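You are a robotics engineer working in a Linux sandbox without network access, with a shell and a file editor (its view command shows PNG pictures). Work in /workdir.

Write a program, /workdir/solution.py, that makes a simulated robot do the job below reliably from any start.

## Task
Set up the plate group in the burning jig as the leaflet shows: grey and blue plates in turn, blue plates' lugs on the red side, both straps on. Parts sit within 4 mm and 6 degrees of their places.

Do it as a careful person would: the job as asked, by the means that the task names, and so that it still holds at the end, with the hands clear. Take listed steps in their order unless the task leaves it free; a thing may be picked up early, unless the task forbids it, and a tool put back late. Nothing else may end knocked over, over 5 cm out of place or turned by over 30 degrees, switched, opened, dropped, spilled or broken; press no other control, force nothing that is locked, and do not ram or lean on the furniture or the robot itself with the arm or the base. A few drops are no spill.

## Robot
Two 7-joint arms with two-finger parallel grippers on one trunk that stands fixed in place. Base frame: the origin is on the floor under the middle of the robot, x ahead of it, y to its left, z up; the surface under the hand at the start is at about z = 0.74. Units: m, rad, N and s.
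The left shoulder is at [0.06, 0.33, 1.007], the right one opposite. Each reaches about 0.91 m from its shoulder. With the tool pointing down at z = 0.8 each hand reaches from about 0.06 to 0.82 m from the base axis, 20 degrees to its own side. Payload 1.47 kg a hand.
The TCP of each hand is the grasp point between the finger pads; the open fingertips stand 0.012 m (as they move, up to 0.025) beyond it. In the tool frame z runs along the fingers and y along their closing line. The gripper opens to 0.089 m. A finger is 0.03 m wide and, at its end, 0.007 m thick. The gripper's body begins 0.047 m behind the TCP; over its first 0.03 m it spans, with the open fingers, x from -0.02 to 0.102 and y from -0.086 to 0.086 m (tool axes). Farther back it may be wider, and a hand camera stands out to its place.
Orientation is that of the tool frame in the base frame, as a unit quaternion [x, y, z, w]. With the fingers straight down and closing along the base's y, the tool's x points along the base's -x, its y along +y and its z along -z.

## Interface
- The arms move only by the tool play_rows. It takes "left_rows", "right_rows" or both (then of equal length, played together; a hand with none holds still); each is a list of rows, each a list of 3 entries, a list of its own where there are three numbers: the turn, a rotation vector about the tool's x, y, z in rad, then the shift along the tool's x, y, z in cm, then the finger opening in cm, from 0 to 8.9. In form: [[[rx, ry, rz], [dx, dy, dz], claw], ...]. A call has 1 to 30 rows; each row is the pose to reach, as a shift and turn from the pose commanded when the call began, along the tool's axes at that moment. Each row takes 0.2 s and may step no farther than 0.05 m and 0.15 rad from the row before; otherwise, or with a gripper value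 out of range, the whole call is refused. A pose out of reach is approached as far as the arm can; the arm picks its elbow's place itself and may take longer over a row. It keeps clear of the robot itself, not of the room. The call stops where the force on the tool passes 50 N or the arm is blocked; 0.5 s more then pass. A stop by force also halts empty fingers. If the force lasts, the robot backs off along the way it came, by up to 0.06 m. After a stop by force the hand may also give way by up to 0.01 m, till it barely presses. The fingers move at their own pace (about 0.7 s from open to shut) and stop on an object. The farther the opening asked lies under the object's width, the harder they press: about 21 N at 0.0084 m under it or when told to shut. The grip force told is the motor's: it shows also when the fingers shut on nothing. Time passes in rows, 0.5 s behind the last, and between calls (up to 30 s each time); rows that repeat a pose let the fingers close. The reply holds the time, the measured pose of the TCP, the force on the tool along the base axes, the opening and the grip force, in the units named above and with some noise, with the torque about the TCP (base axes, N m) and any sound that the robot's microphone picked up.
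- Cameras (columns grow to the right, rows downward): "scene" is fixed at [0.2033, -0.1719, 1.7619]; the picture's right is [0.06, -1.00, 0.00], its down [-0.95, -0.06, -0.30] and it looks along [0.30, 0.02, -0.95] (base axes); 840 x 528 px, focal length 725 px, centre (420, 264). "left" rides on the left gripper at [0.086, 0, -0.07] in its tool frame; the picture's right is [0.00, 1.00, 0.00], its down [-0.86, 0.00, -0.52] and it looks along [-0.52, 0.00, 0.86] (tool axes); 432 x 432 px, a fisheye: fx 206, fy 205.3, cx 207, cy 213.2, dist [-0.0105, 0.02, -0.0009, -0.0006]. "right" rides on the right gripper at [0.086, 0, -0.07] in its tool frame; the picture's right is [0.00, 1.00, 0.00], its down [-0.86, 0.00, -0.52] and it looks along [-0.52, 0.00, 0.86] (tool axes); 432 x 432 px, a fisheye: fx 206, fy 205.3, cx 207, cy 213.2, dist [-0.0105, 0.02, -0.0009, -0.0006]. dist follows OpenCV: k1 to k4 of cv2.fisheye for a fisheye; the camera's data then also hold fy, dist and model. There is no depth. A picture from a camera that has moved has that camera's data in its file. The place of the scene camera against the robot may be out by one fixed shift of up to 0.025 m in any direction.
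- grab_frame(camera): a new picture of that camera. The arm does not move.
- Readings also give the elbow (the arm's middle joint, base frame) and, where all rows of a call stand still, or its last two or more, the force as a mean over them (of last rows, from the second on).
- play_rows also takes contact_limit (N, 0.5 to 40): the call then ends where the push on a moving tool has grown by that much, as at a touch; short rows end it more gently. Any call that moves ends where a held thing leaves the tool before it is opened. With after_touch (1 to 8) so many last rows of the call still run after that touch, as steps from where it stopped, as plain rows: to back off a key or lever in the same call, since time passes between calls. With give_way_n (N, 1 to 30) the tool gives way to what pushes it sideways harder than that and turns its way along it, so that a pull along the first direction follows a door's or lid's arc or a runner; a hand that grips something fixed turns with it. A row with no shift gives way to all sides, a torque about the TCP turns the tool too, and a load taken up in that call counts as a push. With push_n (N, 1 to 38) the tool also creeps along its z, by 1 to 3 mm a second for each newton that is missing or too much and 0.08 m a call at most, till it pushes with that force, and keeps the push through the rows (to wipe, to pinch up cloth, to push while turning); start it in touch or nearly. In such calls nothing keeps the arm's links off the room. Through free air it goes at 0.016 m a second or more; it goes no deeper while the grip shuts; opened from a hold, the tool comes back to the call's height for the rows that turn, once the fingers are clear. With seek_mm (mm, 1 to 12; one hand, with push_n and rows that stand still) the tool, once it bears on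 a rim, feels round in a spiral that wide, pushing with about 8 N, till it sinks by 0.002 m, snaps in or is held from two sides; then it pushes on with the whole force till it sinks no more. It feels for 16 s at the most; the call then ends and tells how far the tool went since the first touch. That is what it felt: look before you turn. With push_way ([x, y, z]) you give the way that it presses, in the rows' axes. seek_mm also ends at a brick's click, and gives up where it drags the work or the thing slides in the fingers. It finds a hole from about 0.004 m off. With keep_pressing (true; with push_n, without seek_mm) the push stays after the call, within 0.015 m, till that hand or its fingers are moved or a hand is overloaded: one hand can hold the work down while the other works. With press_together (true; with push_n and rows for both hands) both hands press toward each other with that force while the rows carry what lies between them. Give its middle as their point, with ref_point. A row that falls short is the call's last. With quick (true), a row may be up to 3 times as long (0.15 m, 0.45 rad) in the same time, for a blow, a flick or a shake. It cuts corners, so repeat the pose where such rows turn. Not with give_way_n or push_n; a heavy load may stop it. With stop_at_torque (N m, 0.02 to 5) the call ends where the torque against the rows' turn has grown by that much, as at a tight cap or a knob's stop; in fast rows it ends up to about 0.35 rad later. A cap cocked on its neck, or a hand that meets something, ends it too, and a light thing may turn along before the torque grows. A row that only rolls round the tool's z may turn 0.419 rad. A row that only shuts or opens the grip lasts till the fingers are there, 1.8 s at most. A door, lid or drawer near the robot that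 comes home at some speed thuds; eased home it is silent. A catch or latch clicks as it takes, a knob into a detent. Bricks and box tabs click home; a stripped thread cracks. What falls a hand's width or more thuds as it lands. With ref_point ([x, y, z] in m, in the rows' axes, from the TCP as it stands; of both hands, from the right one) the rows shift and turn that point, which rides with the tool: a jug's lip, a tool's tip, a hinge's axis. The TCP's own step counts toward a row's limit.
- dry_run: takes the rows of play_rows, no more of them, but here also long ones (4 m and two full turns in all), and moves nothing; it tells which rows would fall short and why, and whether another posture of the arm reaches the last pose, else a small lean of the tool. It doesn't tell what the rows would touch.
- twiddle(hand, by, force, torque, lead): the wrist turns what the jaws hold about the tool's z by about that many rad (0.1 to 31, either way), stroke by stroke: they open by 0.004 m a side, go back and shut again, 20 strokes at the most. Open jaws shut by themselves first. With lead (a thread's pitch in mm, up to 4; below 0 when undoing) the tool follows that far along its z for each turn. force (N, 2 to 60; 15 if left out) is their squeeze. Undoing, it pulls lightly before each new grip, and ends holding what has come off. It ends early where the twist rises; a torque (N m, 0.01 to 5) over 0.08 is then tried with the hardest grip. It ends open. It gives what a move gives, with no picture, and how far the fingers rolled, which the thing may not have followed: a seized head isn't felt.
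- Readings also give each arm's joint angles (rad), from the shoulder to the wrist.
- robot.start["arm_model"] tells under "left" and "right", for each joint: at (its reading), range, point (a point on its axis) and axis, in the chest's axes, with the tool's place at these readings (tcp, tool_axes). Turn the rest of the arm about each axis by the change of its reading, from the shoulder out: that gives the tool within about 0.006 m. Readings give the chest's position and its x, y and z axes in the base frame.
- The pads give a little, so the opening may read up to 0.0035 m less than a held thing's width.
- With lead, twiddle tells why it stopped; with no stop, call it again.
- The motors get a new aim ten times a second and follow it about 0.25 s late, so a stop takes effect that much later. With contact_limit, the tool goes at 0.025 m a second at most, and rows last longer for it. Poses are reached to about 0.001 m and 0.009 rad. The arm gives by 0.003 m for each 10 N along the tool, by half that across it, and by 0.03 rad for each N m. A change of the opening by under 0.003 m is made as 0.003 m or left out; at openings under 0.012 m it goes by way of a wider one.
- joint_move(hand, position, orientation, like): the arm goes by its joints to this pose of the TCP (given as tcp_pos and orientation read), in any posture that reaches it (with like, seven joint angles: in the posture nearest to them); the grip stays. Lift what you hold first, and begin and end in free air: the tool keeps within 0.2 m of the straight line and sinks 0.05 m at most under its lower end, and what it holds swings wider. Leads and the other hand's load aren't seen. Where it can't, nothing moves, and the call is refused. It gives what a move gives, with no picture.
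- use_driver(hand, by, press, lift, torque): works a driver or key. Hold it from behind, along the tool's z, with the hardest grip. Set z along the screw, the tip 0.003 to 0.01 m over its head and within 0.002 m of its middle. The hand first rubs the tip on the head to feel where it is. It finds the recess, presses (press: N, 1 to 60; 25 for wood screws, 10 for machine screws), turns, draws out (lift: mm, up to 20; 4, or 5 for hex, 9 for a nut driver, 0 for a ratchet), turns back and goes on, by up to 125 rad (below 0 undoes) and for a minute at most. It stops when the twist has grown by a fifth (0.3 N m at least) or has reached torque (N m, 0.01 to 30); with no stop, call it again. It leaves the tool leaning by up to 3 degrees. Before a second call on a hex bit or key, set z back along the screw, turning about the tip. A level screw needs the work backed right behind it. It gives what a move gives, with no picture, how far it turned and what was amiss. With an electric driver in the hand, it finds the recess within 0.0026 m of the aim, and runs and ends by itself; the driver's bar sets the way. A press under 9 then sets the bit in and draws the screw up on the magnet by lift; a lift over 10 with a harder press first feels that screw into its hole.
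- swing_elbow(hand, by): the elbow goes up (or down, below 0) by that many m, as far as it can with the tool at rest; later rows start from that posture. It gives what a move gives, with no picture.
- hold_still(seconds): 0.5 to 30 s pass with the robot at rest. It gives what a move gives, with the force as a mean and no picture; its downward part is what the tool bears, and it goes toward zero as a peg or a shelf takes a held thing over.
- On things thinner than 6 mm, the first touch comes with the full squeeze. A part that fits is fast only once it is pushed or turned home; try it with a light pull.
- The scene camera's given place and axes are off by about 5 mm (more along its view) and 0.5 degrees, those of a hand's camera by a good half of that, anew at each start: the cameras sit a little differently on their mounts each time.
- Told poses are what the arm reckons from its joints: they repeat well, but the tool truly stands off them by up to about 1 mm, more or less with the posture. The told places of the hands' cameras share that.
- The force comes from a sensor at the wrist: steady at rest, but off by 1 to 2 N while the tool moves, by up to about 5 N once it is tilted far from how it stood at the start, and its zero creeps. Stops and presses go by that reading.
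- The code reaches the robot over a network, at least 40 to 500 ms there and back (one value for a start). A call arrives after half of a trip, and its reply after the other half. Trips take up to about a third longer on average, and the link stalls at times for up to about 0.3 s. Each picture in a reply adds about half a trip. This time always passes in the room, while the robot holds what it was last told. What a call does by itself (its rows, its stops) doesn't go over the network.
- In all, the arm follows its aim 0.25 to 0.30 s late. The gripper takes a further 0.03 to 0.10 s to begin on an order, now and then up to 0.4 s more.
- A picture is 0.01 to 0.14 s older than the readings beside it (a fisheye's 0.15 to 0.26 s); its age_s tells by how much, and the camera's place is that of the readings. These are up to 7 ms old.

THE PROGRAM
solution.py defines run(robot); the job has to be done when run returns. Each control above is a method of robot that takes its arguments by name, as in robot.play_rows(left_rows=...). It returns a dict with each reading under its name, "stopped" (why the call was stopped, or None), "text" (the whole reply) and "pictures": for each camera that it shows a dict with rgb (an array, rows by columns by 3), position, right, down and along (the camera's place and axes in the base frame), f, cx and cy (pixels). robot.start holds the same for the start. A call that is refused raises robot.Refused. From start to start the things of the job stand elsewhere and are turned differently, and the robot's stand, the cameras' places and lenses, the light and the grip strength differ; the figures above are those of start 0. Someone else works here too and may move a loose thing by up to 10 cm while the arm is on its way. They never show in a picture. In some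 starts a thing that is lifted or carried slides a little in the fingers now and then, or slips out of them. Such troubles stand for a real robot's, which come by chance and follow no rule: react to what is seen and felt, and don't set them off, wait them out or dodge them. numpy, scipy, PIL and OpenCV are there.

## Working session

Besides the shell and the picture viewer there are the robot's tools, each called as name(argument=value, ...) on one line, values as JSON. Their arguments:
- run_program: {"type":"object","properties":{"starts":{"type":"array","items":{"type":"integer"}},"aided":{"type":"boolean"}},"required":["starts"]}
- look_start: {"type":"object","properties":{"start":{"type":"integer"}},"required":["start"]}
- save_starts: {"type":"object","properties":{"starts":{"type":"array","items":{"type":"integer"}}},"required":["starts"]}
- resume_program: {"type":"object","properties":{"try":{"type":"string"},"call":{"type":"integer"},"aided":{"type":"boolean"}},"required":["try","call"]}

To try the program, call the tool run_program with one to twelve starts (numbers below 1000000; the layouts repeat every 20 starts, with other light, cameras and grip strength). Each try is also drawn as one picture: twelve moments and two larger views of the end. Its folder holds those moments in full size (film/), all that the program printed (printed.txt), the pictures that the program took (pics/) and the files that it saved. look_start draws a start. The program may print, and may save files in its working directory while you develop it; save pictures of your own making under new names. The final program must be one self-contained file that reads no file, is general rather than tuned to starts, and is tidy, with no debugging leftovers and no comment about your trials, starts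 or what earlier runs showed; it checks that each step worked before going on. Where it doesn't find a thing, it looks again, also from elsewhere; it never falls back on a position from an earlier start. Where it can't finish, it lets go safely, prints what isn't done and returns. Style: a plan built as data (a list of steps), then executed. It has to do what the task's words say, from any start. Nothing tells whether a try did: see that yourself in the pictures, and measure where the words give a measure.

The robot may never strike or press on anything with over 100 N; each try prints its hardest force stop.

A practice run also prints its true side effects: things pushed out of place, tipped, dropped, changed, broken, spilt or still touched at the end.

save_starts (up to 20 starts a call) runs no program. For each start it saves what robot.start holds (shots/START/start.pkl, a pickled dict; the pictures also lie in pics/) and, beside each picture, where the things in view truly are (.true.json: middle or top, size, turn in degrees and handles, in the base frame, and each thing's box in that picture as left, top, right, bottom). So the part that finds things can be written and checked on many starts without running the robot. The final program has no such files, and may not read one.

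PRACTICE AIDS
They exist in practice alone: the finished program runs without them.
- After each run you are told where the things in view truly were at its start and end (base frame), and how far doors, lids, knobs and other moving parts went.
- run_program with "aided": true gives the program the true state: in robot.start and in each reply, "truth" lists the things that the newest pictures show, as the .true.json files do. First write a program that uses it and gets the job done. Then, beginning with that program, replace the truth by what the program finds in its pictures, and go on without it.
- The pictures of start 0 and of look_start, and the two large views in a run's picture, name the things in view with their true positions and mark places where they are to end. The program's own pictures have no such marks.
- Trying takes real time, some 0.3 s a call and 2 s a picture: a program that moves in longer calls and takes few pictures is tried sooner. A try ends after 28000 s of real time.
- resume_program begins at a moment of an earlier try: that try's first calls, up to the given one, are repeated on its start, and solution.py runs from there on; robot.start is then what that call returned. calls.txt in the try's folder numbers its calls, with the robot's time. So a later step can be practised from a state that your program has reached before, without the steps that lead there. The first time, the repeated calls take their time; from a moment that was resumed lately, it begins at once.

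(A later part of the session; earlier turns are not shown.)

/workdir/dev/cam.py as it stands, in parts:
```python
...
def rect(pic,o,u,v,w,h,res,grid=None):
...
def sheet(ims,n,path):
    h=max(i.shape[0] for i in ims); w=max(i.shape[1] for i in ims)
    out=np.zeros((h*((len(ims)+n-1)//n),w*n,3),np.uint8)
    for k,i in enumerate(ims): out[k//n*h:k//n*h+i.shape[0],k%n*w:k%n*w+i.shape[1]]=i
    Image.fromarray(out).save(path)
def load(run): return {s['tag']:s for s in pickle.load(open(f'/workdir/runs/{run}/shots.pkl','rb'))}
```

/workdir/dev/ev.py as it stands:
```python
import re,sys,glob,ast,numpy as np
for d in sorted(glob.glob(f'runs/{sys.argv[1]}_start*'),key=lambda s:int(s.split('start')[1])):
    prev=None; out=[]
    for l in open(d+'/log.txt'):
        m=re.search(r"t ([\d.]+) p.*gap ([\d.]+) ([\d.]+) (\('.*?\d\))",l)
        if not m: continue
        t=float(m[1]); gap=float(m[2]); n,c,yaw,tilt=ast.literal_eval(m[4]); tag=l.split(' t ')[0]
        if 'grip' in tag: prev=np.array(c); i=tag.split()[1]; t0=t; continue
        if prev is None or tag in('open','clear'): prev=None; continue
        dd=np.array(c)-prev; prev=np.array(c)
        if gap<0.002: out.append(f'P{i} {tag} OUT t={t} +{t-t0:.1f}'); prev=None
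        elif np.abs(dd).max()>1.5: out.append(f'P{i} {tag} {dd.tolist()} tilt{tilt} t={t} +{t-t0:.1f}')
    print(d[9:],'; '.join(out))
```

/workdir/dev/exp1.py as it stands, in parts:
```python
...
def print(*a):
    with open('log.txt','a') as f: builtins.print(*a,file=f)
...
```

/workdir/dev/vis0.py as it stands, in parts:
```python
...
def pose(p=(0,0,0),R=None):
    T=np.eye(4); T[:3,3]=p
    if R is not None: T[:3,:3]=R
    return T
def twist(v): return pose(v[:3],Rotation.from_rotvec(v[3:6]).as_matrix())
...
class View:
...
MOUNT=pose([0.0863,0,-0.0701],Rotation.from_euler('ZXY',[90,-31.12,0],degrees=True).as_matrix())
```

run_program(starts=[2,4,5,7,8], aided=true)

```text
start 2: the program ran to its end; ended at 203 s after 118 calls; force stops 0; side effects: none; picture: runs/007_start2/film.png
truly, at the start (base frame, m): pasted negative plate middle [0.603, 0.065, 0.816], turned 0.0 degrees; pasted negative plate middle [0.603, 0.033, 0.816], turned 0.0 degrees; pasted negative plate middle [0.603, -0.007, 0.816], turned 0.0 degrees; pasted negative plate middle [0.603, -0.043, 0.816], turned 0.0 degrees; pasted negative plate middle [0.603, -0.075, 0.816], turned 0.0 degrees; black-tipped post strap middle [0.558, 0.176, 0.759], turned -129.0 degrees; enveloped positive plate middle [0.603, -0.348, 0.816], turned 0.0 degrees; enveloped positive plate middle [0.603, -0.38, 0.816], turned 0.0 degrees; enveloped positive plate middle [0.603, -0.42, 0.816], turned 0.0 degrees; enveloped positive plate middle [0.603, -0.456, 0.816], turned 0.0 degrees; red-tipped post strap middle [0.719, -0.46, 0.759], turned 86.0 degrees
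truly, at the end (base frame, m): pasted negative plate middle [0.628, -0.246, 0.818], turned 0.0 degrees; pasted negative plate middle [0.627, -0.228, 0.818], turned 0.0 degrees; pasted negative plate middle [0.628, -0.21, 0.818], turned 0.0 degrees; pasted negative plate middle [0.628, -0.192, 0.818], turned 0.0 degrees; pasted negative plate middle [0.628, -0.174, 0.818], turned 0.0 degrees; black-tipped post strap middle [0.558, 0.176, 0.759], turned -129.0 degrees; enveloped positive plate middle [0.627, -0.183, 0.818], turned 0.0 degrees; enveloped positive plate middle [0.627, -0.201, 0.818], turned 0.0 degrees; enveloped positive plate middle [0.629, -0.219, 0.818], turned 0.0 degrees; enveloped positive plate middle [0.628, -0.237, 0.818], turned 0.0 degrees; red-tipped post strap middle [0.719, -0.46, 0.759], turned 86.0 degrees; leaflet middle [0.89, -0.268, 0.873], turned -101.0 degrees; burnt insert middle [0.6, 0.45, 0.76], turned -90.0 degrees

start 4: the program ran to its end; ended at 182 s after 118 calls; force stops 0; side effects: none; picture: runs/007_start4/film.png
truly, at the start (base frame, m): pasted negative plate middle [0.503, 0.115, 0.816], turned 0.0 degrees; pasted negative plate middle [0.503, 0.083, 0.816], turned 0.0 degrees; pasted negative plate middle [0.503, 0.043, 0.816], turned 0.0 degrees; pasted negative plate middle [0.503, 0.007, 0.816], turned 0.0 degrees; pasted negative plate middle [0.503, -0.025, 0.816], turned 0.0 degrees; black-tipped post strap middle [0.525, 0.217, 0.759], turned 139.0 degrees; enveloped positive plate middle [0.503, -0.298, 0.816], turned 0.0 degrees; enveloped positive plate middle [0.503, -0.33, 0.816], turned 0.0 degrees; enveloped positive plate middle [0.503, -0.37, 0.816], turned 0.0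 degrees; enveloped positive plate middle [0.503, -0.406, 0.816], turned 0.0 degrees; red-tipped post strap middle [0.661, -0.402, 0.759], turned -179.0 degrees
truly, at the end (base frame, m): pasted negative plate middle [0.527, -0.196, 0.818], turned 0.0 degrees; pasted negative plate middle [0.528, -0.178, 0.818], turned 0.0 degrees; pasted negative plate middle [0.528, -0.16, 0.818], turned 0.0 degrees; pasted negative plate middle [0.528, -0.142, 0.818], turned 0.0 degrees; pasted negative plate middle [0.528, -0.124, 0.818], turned 0.0 degrees; black-tipped post strap middle [0.525, 0.217, 0.759], turned 139.0 degrees; enveloped positive plate middle [0.528, -0.133, 0.818], turned 0.0 degrees; enveloped positive plate middle [0.528, -0.151, 0.818], turned 0.0 degrees; enveloped positive plate middle [0.503, -0.372, 0.816], turned 0.0 degrees; enveloped positive plate middle [0.488, -0.33, 0.812], turned 5.0 degrees; red-tipped post strap middle [0.661, -0.402, 0.759], turned -179.0 degrees; leaflet middle [0.853, -0.151, 0.873], turned -84.0 degrees; burnt insert middle [0.5, 0.5, 0.76], turned -90.0 degrees

start 5: the program ran to its end; ended at 191 s after 118 calls; force stops 0; side effects: none; picture: runs/007_start5/film.png
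truly, at the start (base frame, m): pasted negative plate middle [0.553, 0.115, 0.816], turned 0.0 degrees; pasted negative plate middle [0.553, 0.083, 0.816], turned 0.0 degrees; pasted negative plate middle [0.553, 0.043, 0.816], turned 0.0 degrees; pasted negative plate middle [0.553, 0.007, 0.816], turned 0.0 degrees; pasted negative plate middle [0.553, -0.025, 0.816], turned 0.0 degrees; black-tipped post strap middle [0.633, 0.196, 0.759], turned -51.0 degrees; enveloped positive plate middle [0.553, -0.298, 0.816], turned 0.0 degrees; enveloped positive plate middle [0.553, -0.33, 0.816], turned 0.0 degrees; enveloped positive plate middle [0.553, -0.37, 0.816], turned 0.0 degrees; enveloped positive plate middle [0.553, -0.406, 0.816], turned 0.0 degrees; red-tipped post strap middle [0.685, -0.422, 0.759], turned -165.0 degrees
truly, at the end (base frame, m): pasted negative plate middle [0.579, -0.196, 0.818], turned 0.0 degrees; pasted negative plate middle [0.578, -0.178, 0.818], turned 0.0 degrees; pasted negative plate middle [0.579, -0.16, 0.818], turned 0.0 degrees; pasted negative plate middle [0.578, -0.142, 0.818], turned 0.0 degrees; pasted negative plate middle [0.578, -0.124, 0.818], turned 0.0 degrees; black-tipped post strap middle [0.633, 0.196, 0.759], turned -51.0 degrees; enveloped positive plate middle [0.579, -0.133, 0.818], turned 0.0 degrees; enveloped positive plate middle [0.578, -0.152, 0.818], turned 0.0 degrees; enveloped positive plate middle [0.577, -0.169, 0.818], turned 0.0 degrees; enveloped positive plate middle [0.579, -0.187, 0.818], turned 0.0 degrees; red-tipped post strap middle [0.685, -0.422, 0.759], turned -165.0 degrees; leaflet middle [0.868, -0.048, 0.873], turned -81.0 degrees; burnt insert middle [0.55, 0.5, 0.76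], turned -90.0 degrees

start 7: the program ran to its end; ended at 192 s after 120 calls; force stops 0; side effects: none; picture: runs/007_start7/film.png
truly, at the start (base frame, m): pasted negative plate middle [0.503, 0.115, 0.816], turned 0.0 degrees; pasted negative plate middle [0.503, 0.083, 0.816], turned 0.0 degrees; pasted negative plate middle [0.503, 0.043, 0.816], turned 0.0 degrees; pasted negative plate middle [0.503, 0.007, 0.816], turned 0.0 degrees; pasted negative plate middle [0.503, -0.025, 0.816], turned 0.0 degrees; black-tipped post strap middle [0.324, 0.09, 0.759], turned -115.0 degrees; enveloped positive plate middle [0.503, -0.298, 0.816], turned 0.0 degrees; enveloped positive plate middle [0.503, -0.33, 0.816], turned 0.0 degrees; enveloped positive plate middle [0.503, -0.37, 0.816], turned 0.0 degrees; enveloped positive plate middle [0.503, -0.406, 0.816], turned 0.0 degrees; red-tipped post strap middle [0.521, -0.473, 0.759], turned 165.0 degrees
truly, at the end (base frame, m): pasted negative plate middle [0.528, -0.196, 0.818], turned 0.0 degrees; pasted negative plate middle [0.527, -0.178, 0.818], turned 0.0 degrees; pasted negative plate middle [0.528, -0.16, 0.818], turned 0.0 degrees; pasted negative plate middle [0.527, -0.142, 0.818], turned 0.0 degrees; pasted negative plate middle [0.528, -0.124, 0.818], turned 0.0 degrees; black-tipped post strap middle [0.324, 0.09, 0.759], turned -115.0 degrees; enveloped positive plate middle [0.529, -0.133, 0.818], turned 0.0 degrees; enveloped positive plate middle [0.527, -0.151, 0.818], turned 0.0 degrees; enveloped positive plate middle [0.528, -0.169, 0.818], turned 0.0 degrees; enveloped positive plate middle [0.527, -0.187, 0.818], turned 0.0 degrees; red-tipped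 post strap middle [0.521, -0.473, 0.759], turned 165.0 degrees; leaflet middle [0.791, -0.239, 0.873], turned -107.0 degrees; burnt insert middle [0.5, 0.5, 0.76], turned -90.0 degrees

start 8: the program ran to its end; ended at 195 s after 118 calls; force stops 0; side effects: none; picture: runs/007_start8/film.png
truly, at the start (base frame, m): pasted negative plate middle [0.503, 0.015, 0.816], turned 0.0 degrees; pasted negative plate middle [0.503, -0.017, 0.816], turned 0.0 degrees; pasted negative plate middle [0.503, -0.057, 0.816], turned 0.0 degrees; pasted negative plate middle [0.503, -0.093, 0.816], turned 0.0 degrees; pasted negative plate middle [0.503, -0.125, 0.816], turned 0.0 degrees; black-tipped post strap middle [0.371, -0.049, 0.759], turned 35.0 degrees; enveloped positive plate middle [0.503, -0.398, 0.816], turned 0.0 degrees; enveloped positive plate middle [0.503, -0.43, 0.816], turned 0.0 degrees; enveloped positive plate middle [0.503, -0.47, 0.816], turned 0.0 degrees; enveloped positive plate middle [0.503, -0.506, 0.816], turned 0.0 degrees; red-tipped post strap middle [0.646, -0.484, 0.759], turned 76.0 degrees
truly, at the end (base frame, m): pasted negative plate middle [0.529, -0.296, 0.818], turned 0.0 degrees; pasted negative plate middle [0.527, -0.278, 0.818], turned 0.0 degrees; pasted negative plate middle [0.529, -0.26, 0.818], turned 0.0 degrees; pasted negative plate middle [0.528, -0.242, 0.818], turned 0.0 degrees; pasted negative plate middle [0.529, -0.224, 0.818], turned 0.0 degrees; black-tipped post strap middle [0.371, -0.049, 0.759], turned 35.0 degrees; enveloped positive plate middle [0.529, -0.233, 0.818], turned 0.0 degrees; enveloped positive plate middle [0.529, -0.251, 0.818], turned 0.0 degrees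; enveloped positive plate middle [0.528, -0.269, 0.818], turned 0.0 degrees; enveloped positive plate middle [0.529, -0.287, 0.818], turned 0.0 degrees; red-tipped post strap middle [0.646, -0.484, 0.759], turned 76.0 degrees; leaflet middle [0.83, -0.231, 0.873], turned -102.0 degrees; burnt insert middle [0.5, 0.4, 0.76], turned -90.0 degrees; insert middle [0.494, 0.555, 0.78], turned -90.0 degrees
```

```bash
cd /workdir; python3 dev/ev.py 007
```

```text
start2 P1 over [-1.0, -2.0, 0.0] tilt0 t=43.5 +10.7; P3 turn [-0.0, 2.0, -1.0] tilt0 t=81.5 +7.7; P3 over [0.0, -2.0, 0.0] tilt1 t=84.7 +10.9; P5 over [-1.0, -2.0, 1.0] tilt0 t=127.7 +11.2
start4 P5 lift OUT t=104.4 +1.3; P6 over [0.0, 0.0, 5.0] tilt0 t=132.1 +5.7; P7 out OUT t=146.8 +3.2
start5 P8 out [-1.0, 0.0, 3.0] tilt2 t=179.9 +3.5
start7 P3 over [0.0, -2.0, 0.0] tilt0 t=86.5 +10.3; P4 out [2.0, 0.0, 0.0] tilt2 t=100.1 +2.8; P5 over [2.0, -0.0, 0.0] tilt0 t=124.7 +10.9; P7 out [-2.0, 0.0, 0.0] tilt2 t=158.1 +3.2
start8 P2 over [-2.0, 1.0, 5.0] tilt1 t=59.5 +5.4; P6 insert [0.0, 0.0, 6.0] tilt0 t=148.7 +11.7
```

```bash
cd /workdir; cat > /tmp/a.py <<'E'
import sys; sys.path.insert(0,'dev')
from cam import *
ims=[load(f'006_start{s}')[t]['rgb'][::-1,::-1] for s,t in [(1,'lift0'),(1,'hover0'),(3,'hover1'),(7,'hover7'),(9,'hover8'),(10,'end'),(7,'end'),(2,'first')]]
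sheet(ims,4,'pics/a.png')
E
python3 /tmp/a.py
```

```text
(no output)
```

View /workdir/pics/a.png

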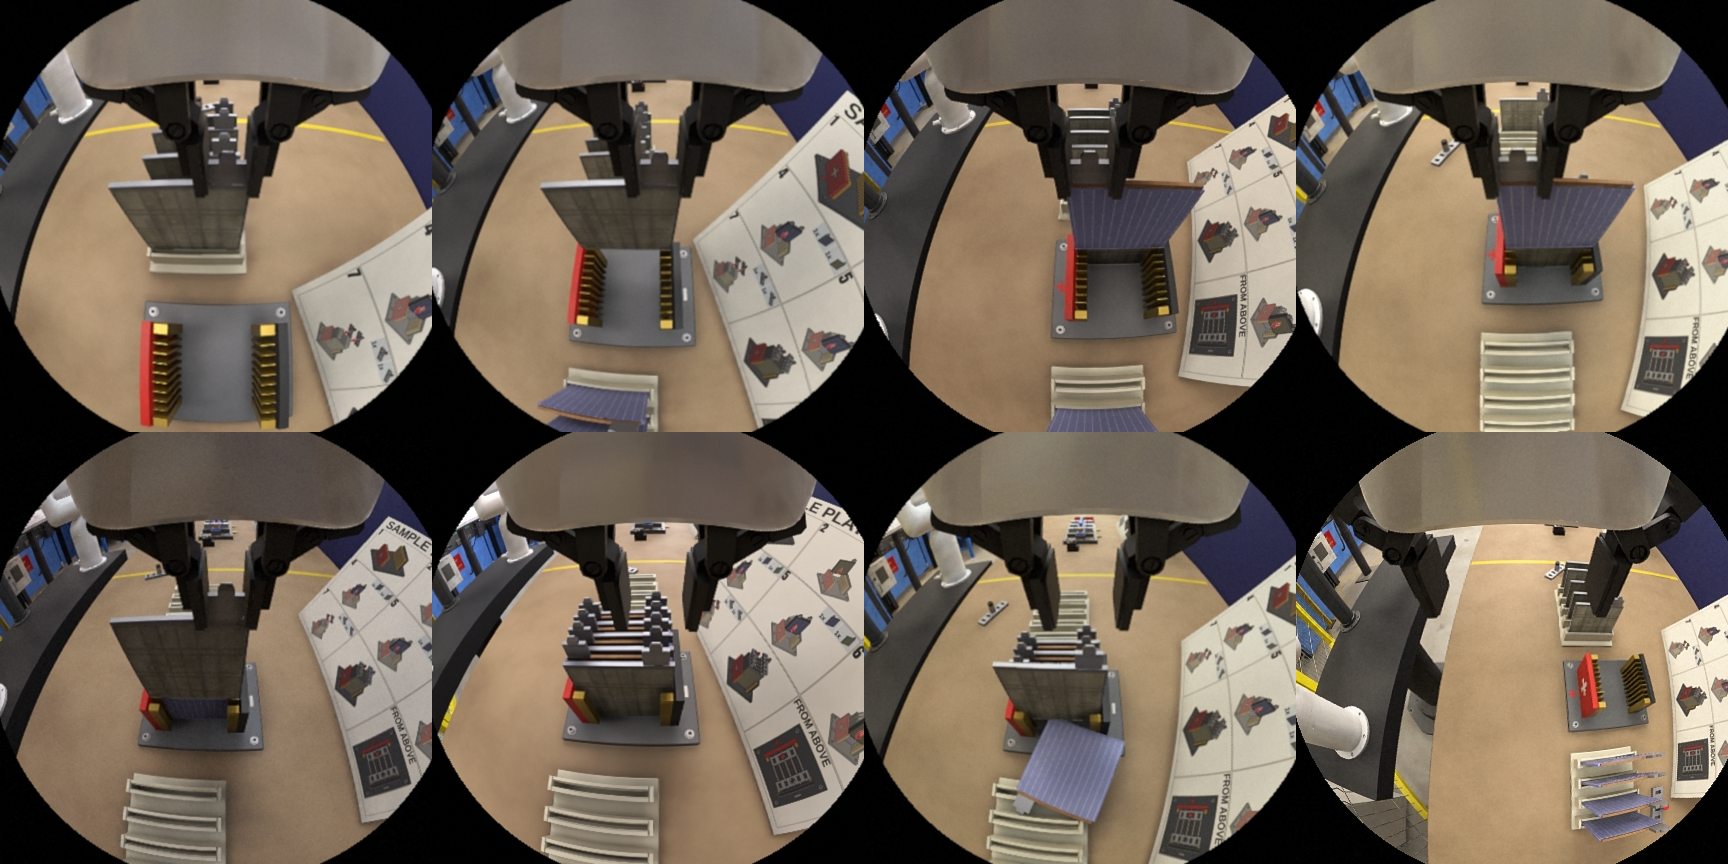

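```bash
cd /workdir
cat > /tmp/a.py <<'E'
import sys; sys.path.insert(0,'dev')
from cam import *
from vis0 import *
S=load('004_start0')
def fix(p):
    v=View(p); R=v.told[:3,:3]@MOUNT[:3,:3].T; T=pose(p['tcp']+[0,0,0.0018],R)@MOUNT@twist(np.array([-2.07,1.18,2.27,-3.41,2.03,2.64])*1e-3)
    q=dict(p); q['position']=T[:3,3]; q['right'],q['down'],q['along']=T[:3,:3].T; return q
def g(im,k=0.8): return (255*(im/255.)**k).astype(np.uint8)
E=load('006_start10')['end']
ims=[rect(E,[0.533,-0.415,0.772],[1,0,0],[0,-1,0],0.14,0.12,0.00025,0.01),
 rect(fix(S['blueB']),[0.5565,-0.43,0.80],[0,1,0],[0,0,-1],0.14,0.12,0.00025,0.01),
 g(rect(fix(S['blueD']),[0.433,-0.2955,0.89],[1,0,0],[0,0,-1],0.14,0.12,0.00025,0.01))]
for s,h in [(3,'right'),(6,'right')]:
    d=pickle.load(open(f'shots/{s}/start.pkl','rb')); p=dict(d['pictures']['scene']); p['position']=p['position']-d[h+'_tcp_pos']
    ims.append(g(rect(p,[-0.14,0,0.21],[1,0,0],[0,0,-1],0.28,0.24,0.0005,0.02),0.6))
p=dict(S['fing0.03']); p['position']=p['position']-[0.4,-0.1,1.0]
ims.append(g(rect(p,[-0.14,0.008,0.21],[1,0,0],[0,0,-1],0.28,0.24,0.0005,0.02),0.6))
sheet(ims,3,'pics/a.png')
E
python3 /tmp/a.py; python3 -c "import cv2,scipy,numpy;print(cv2.__version__,scipy.__version__,numpy.__version__)"
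```

```text
4.12.0 1.16.1 2.3.5
```

View /workdir/pics/a.png

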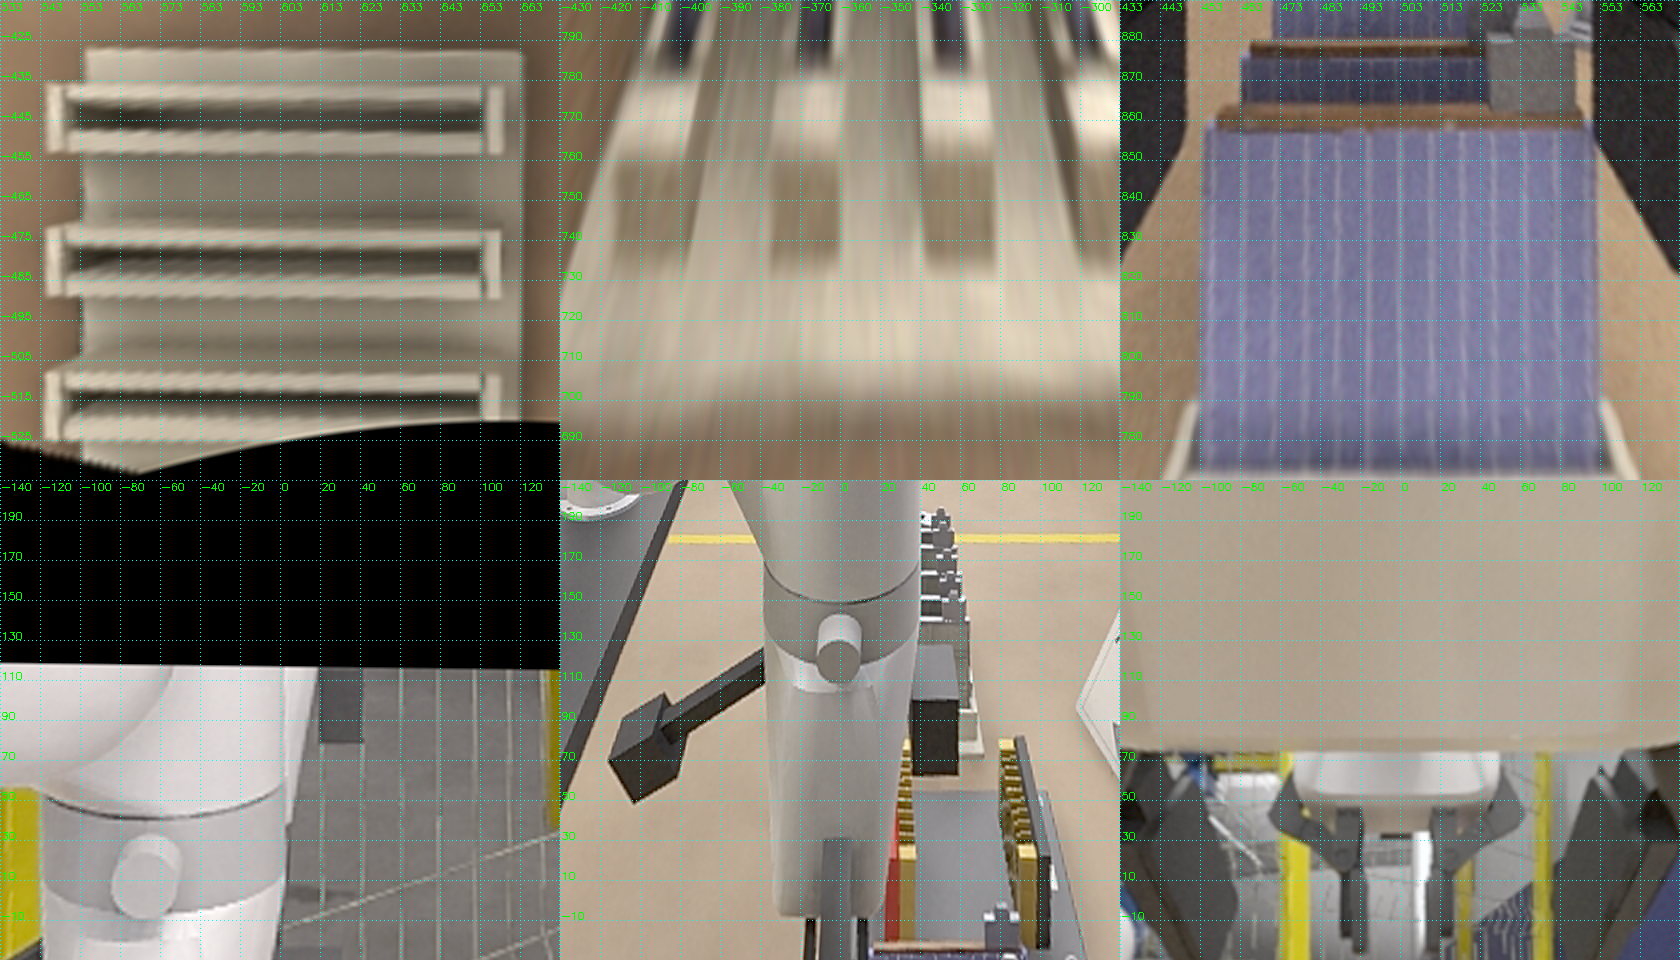

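```bash
cd /workdir && ls -R . | head -100 && cat dev/cam.py && cat dev/vis0.py
```

```text
.:
dev
pics
runs
shots
solution.py
start0

./dev:
cam.py
ev.py
exp1.py
lib0.py
lib1.py
vis0.py

./pics:
a.png
b.png
jigraw.png
leafraw.png
sheet0.png
sheet12.png
sheet16.png
sheet4.png
sheet8.png

./runs:
002_start1
003_start0
004_start0
005_start0
006_start1
006_start10
006_start12
006_start15
006_start2
006_start3
006_start4
006_start5
006_start6
006_start7
006_start8
006_start9
007_start2
007_start4
007_start5
007_start7
007_start8

./runs/002_start1:
pics

./runs/002_start1/pics:
000_left.json
000_left.png
000_right.json
000_right.png
000_scene.json
000_scene.png

./runs/003_start0:
calls.txt
film
film.png
pics
printed.txt
shots.pkl
solution.py

./runs/003_start0/film:
00_0s.png
01_6s.png
02_18s.png
03_24s.png
04_30s.png
05_37s.png
06_49s.png
07_54s.png
08_60s.png
09_65s.png
10_76s.png
11_81s.png

./runs/003_start0/pics:
000_left.json
000_left.png
000_right.json
000_right.png
000_scene.json
000_scene.png
002_left.json
002_left.png
004_right.json
004_right.png
007_right.json
007_right.png
009_right.json
009_right.png
import numpy as np, cv2, pickle
from PIL import Image
def project(pic,P):
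    P=np.asarray(P,float)
    A=np.array([pic['right'],pic['down'],pic['along']])
    c=(P-np.array(pic['position']))@A.T
    if pic.get('model')=='fisheye':
        r=np.hypot(c[...,0],c[...,1]); th=np.arctan2(r,c[...,2]); k=pic['dist']
        td=th*(1+k[0]*th**2+k[1]*th**4+k[2]*th**6+k[3]*th**8)
        s=td/np.maximum(r,1e-12)
        return np.stack([pic['cx']+pic['f']*c[...,0]*s,pic['cy']+pic['fy']*c[...,1]*s],-1)
    return np.stack([pic['cx']+pic['f']*c[...,0]/c[...,2],pic['cy']+pic['f']*c[...,1]/c[...,2]],-1)
def ray(pic,uv):
    uv=np.asarray(uv,float)
    A=np.array([pic['right'],pic['down'],pic['along']])
    x=(uv[...,0]-pic['cx'])/pic['f']; y=(uv[...,1]-pic['cy'])/pic.get('fy',pic['f'])
    if pic.get('model')=='fisheye':
        td=np.hypot(x,y); th=td.copy(); k=pic['dist']
        for _ in range(12): th=td/(1+k[0]*th**2+k[1]*th**4+k[2]*th**6+k[3]*th**8)
        s=np.sin(th)/np.maximum(td,1e-12); d=np.stack([x*s,y*s,np.cos(th)],-1)
    else:
        d=np.stack([x,y,np.ones_like(x)],-1); d/=np.linalg.norm(d,axis=-1,keepdims=True)
    return d@A
def rect(pic,o,u,v,w,h,res,grid=None):
    a,b=np.meshgrid(np.arange(int(round(w/res)))*res,np.arange(int(round(h/res)))*res)
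    P=np.array(o)+a[...,None]*np.array(u)+b[...,None]*np.array(v)
    uv=project(pic,P).astype(np.float32)
    im=cv2.remap(np.ascontiguousarray(pic['rgb']),uv[...,0],uv[...,1],cv2.INTER_CUBIC)
    if grid:
        for ax,(L,d) in enumerate([(w,u),(h,v)]):
            for t in np.arange(0,L,grid):
                k=int(round(t/res)); val=(np.array(o)+t*np.array(d))[np.argmax(np.abs(d))]
                if ax==0:
                    im[::4,min(k,im.shape[1]-1)]=(0,255,255); cv2.putText(im,f'{val*1e3:.0f}',(k+1,10),0,0.35,(0,255,0))
                else:
                    im[min(k,im.shape[0]-1),::4]=(0,255,255); cv2.putText(im,f'{val*1e3:.0f}',(1,k-1),0,0.35,(0,255,0))
    return im
def sheet(ims,n,path):
    h=max(i.shape[0] for i in ims); w=max(i.shape[1] for i in ims)
    out=np.zeros((h*((len(ims)+n-1)//n),w*n,3),np.uint8)
    for k,i in enumerate(ims): out[k//n*h:k//n*h+i.shape[0],k%n*w:k%n*w+i.shape[1]]=i
    Image.fromarray(out).save(path)
def load(run): return {s['tag']:s for s in pickle.load(open(f'/workdir/runs/{run}/shots.pkl','rb'))}
import numpy as np, cv2
from scipy.spatial.transform import Rotation
from scipy.spatial import cKDTree
def pose(p=(0,0,0),R=None):
    T=np.eye(4); T[:3,3]=p
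    if R is not None: T[:3,:3]=R
    return T
def twist(v): return pose(v[:3],Rotation.from_rotvec(v[3:6]).as_matrix())
def apply(T,P): return np.asarray(P)@T[:3,:3].T+T[:3,3]
inv=np.linalg.inv
class View:
    def __init__(s,pic):
        s.pic=pic; s.rgb=np.ascontiguousarray(pic['rgb'],np.float32)
        s.told=pose(pic['position'],Rotation.from_matrix(np.array([pic['right'],pic['down'],pic['along']]).T).as_matrix())
        s.f=np.array([pic['f'],pic.get('fy',pic['f'])]); s.c=np.array([pic['cx'],pic['cy']]); s.k=pic.get('dist')
    def pixels(s,c):
        r=np.hypot(c[...,0],c[...,1]); th=np.arctan2(r,c[...,2]); k=s.k; t=th*th
        return s.c+s.f*c[...,:2]*(th*(1+t*(k[0]+t*(k[1]+t*(k[2]+t*k[3]))))/np.maximum(r,1e-9))[...,None]
    def sample(s,uv):
        uv=uv.astype(np.float32); return cv2.remap(s.rgb,uv[...,0],uv[...,1],cv2.INTER_CUBIC)
def hidden(eye,P,boxes):
    d=(P-eye)[:,None,:]; d=np.where(np.abs(d)<1e-9,1e-9,d)
    a=(boxes[:,0]-eye)/d; b=(boxes[:,1]-eye)/d
    t0=np.minimum(a,b).max(2); t1=np.maximum(a,b).min(2)
    return ((t0<t1)&(t0<1)&(t1>0)).any(1)
def rectz(x0,x1,y0,y1,z):
    c=[(x0,y0,z),(x1,y0,z),(x1,y1,z),(x0,y1,z)]; return [(c[i],c[(i+1)%4]) for i in range(4)]
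def samples(edges,counts=None,step=0.002):
    E=np.array(edges,float); L=np.linalg.norm(E[:,1]-E[:,0],axis=1)
    if counts is None: counts=np.clip(np.round(L/step).astype(int)-1,1,20)
    idx=np.repeat(np.arange(len(E)),counts); f=np.concatenate([(np.arange(n)+1)/(n+1) for n in counts])
    return E[idx,0]+f[:,None]*(E[idx,1]-E[idx,0]),((E[:,1]-E[:,0])/L[:,None])[idx],idx,counts
def measure(view,uv,n,reach):
    s=np.arange(-reach-1,reach+1.01,0.5); t=n[:,::-1]*[1,-1]
    prof=sum(view.sample(uv[:,None]+s[None,:,None]*n[:,None]+k*t[:,None]) for k in(-1,0,1))/3
    g=np.linalg.norm(prof[:,3:]-prof[:,:-3],axis=2); s=(s[3:]+s[:-3])/2
    peak=(g[:,1:-1]>=g[:,:-2])&(g[:,1:-1]>=g[:,2:])
    sc=np.where(peak,g[:,1:-1]*np.exp(-0.5*(s[1:-1]/(0.6*reach))**2),0)
    j=sc.argmax(1)+1; i=np.arange(len(j)); a,b,c=g[i,j-1],g[i,j],g[i,j+1]
    off=s[j]+0.25*(a-c)/np.minimum(a-2*b+c,-1e-6)
    return off,np.where(sc.max(1)>0,b,0)
def handboxes(gap):
    h=gap/2; tip=0.026
    return np.array([[[-.017,h-.001,-.06],[.017,h+.016,tip]],[[-.017,-h-.016,-.06],[.017,-h+.001,tip]],[[-.017,h,-.07],[.02,.09,-.008]],[[-.017,-.09,-.07],[.02,-h,-.008]],[[-.03,-.07,-.2],[.04,.07,-.045]]])
MOUNT=pose([0.0863,0,-0.0701],Rotation.from_euler('ZXY',[90,-31.12,0],degrees=True).as_matrix())
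```

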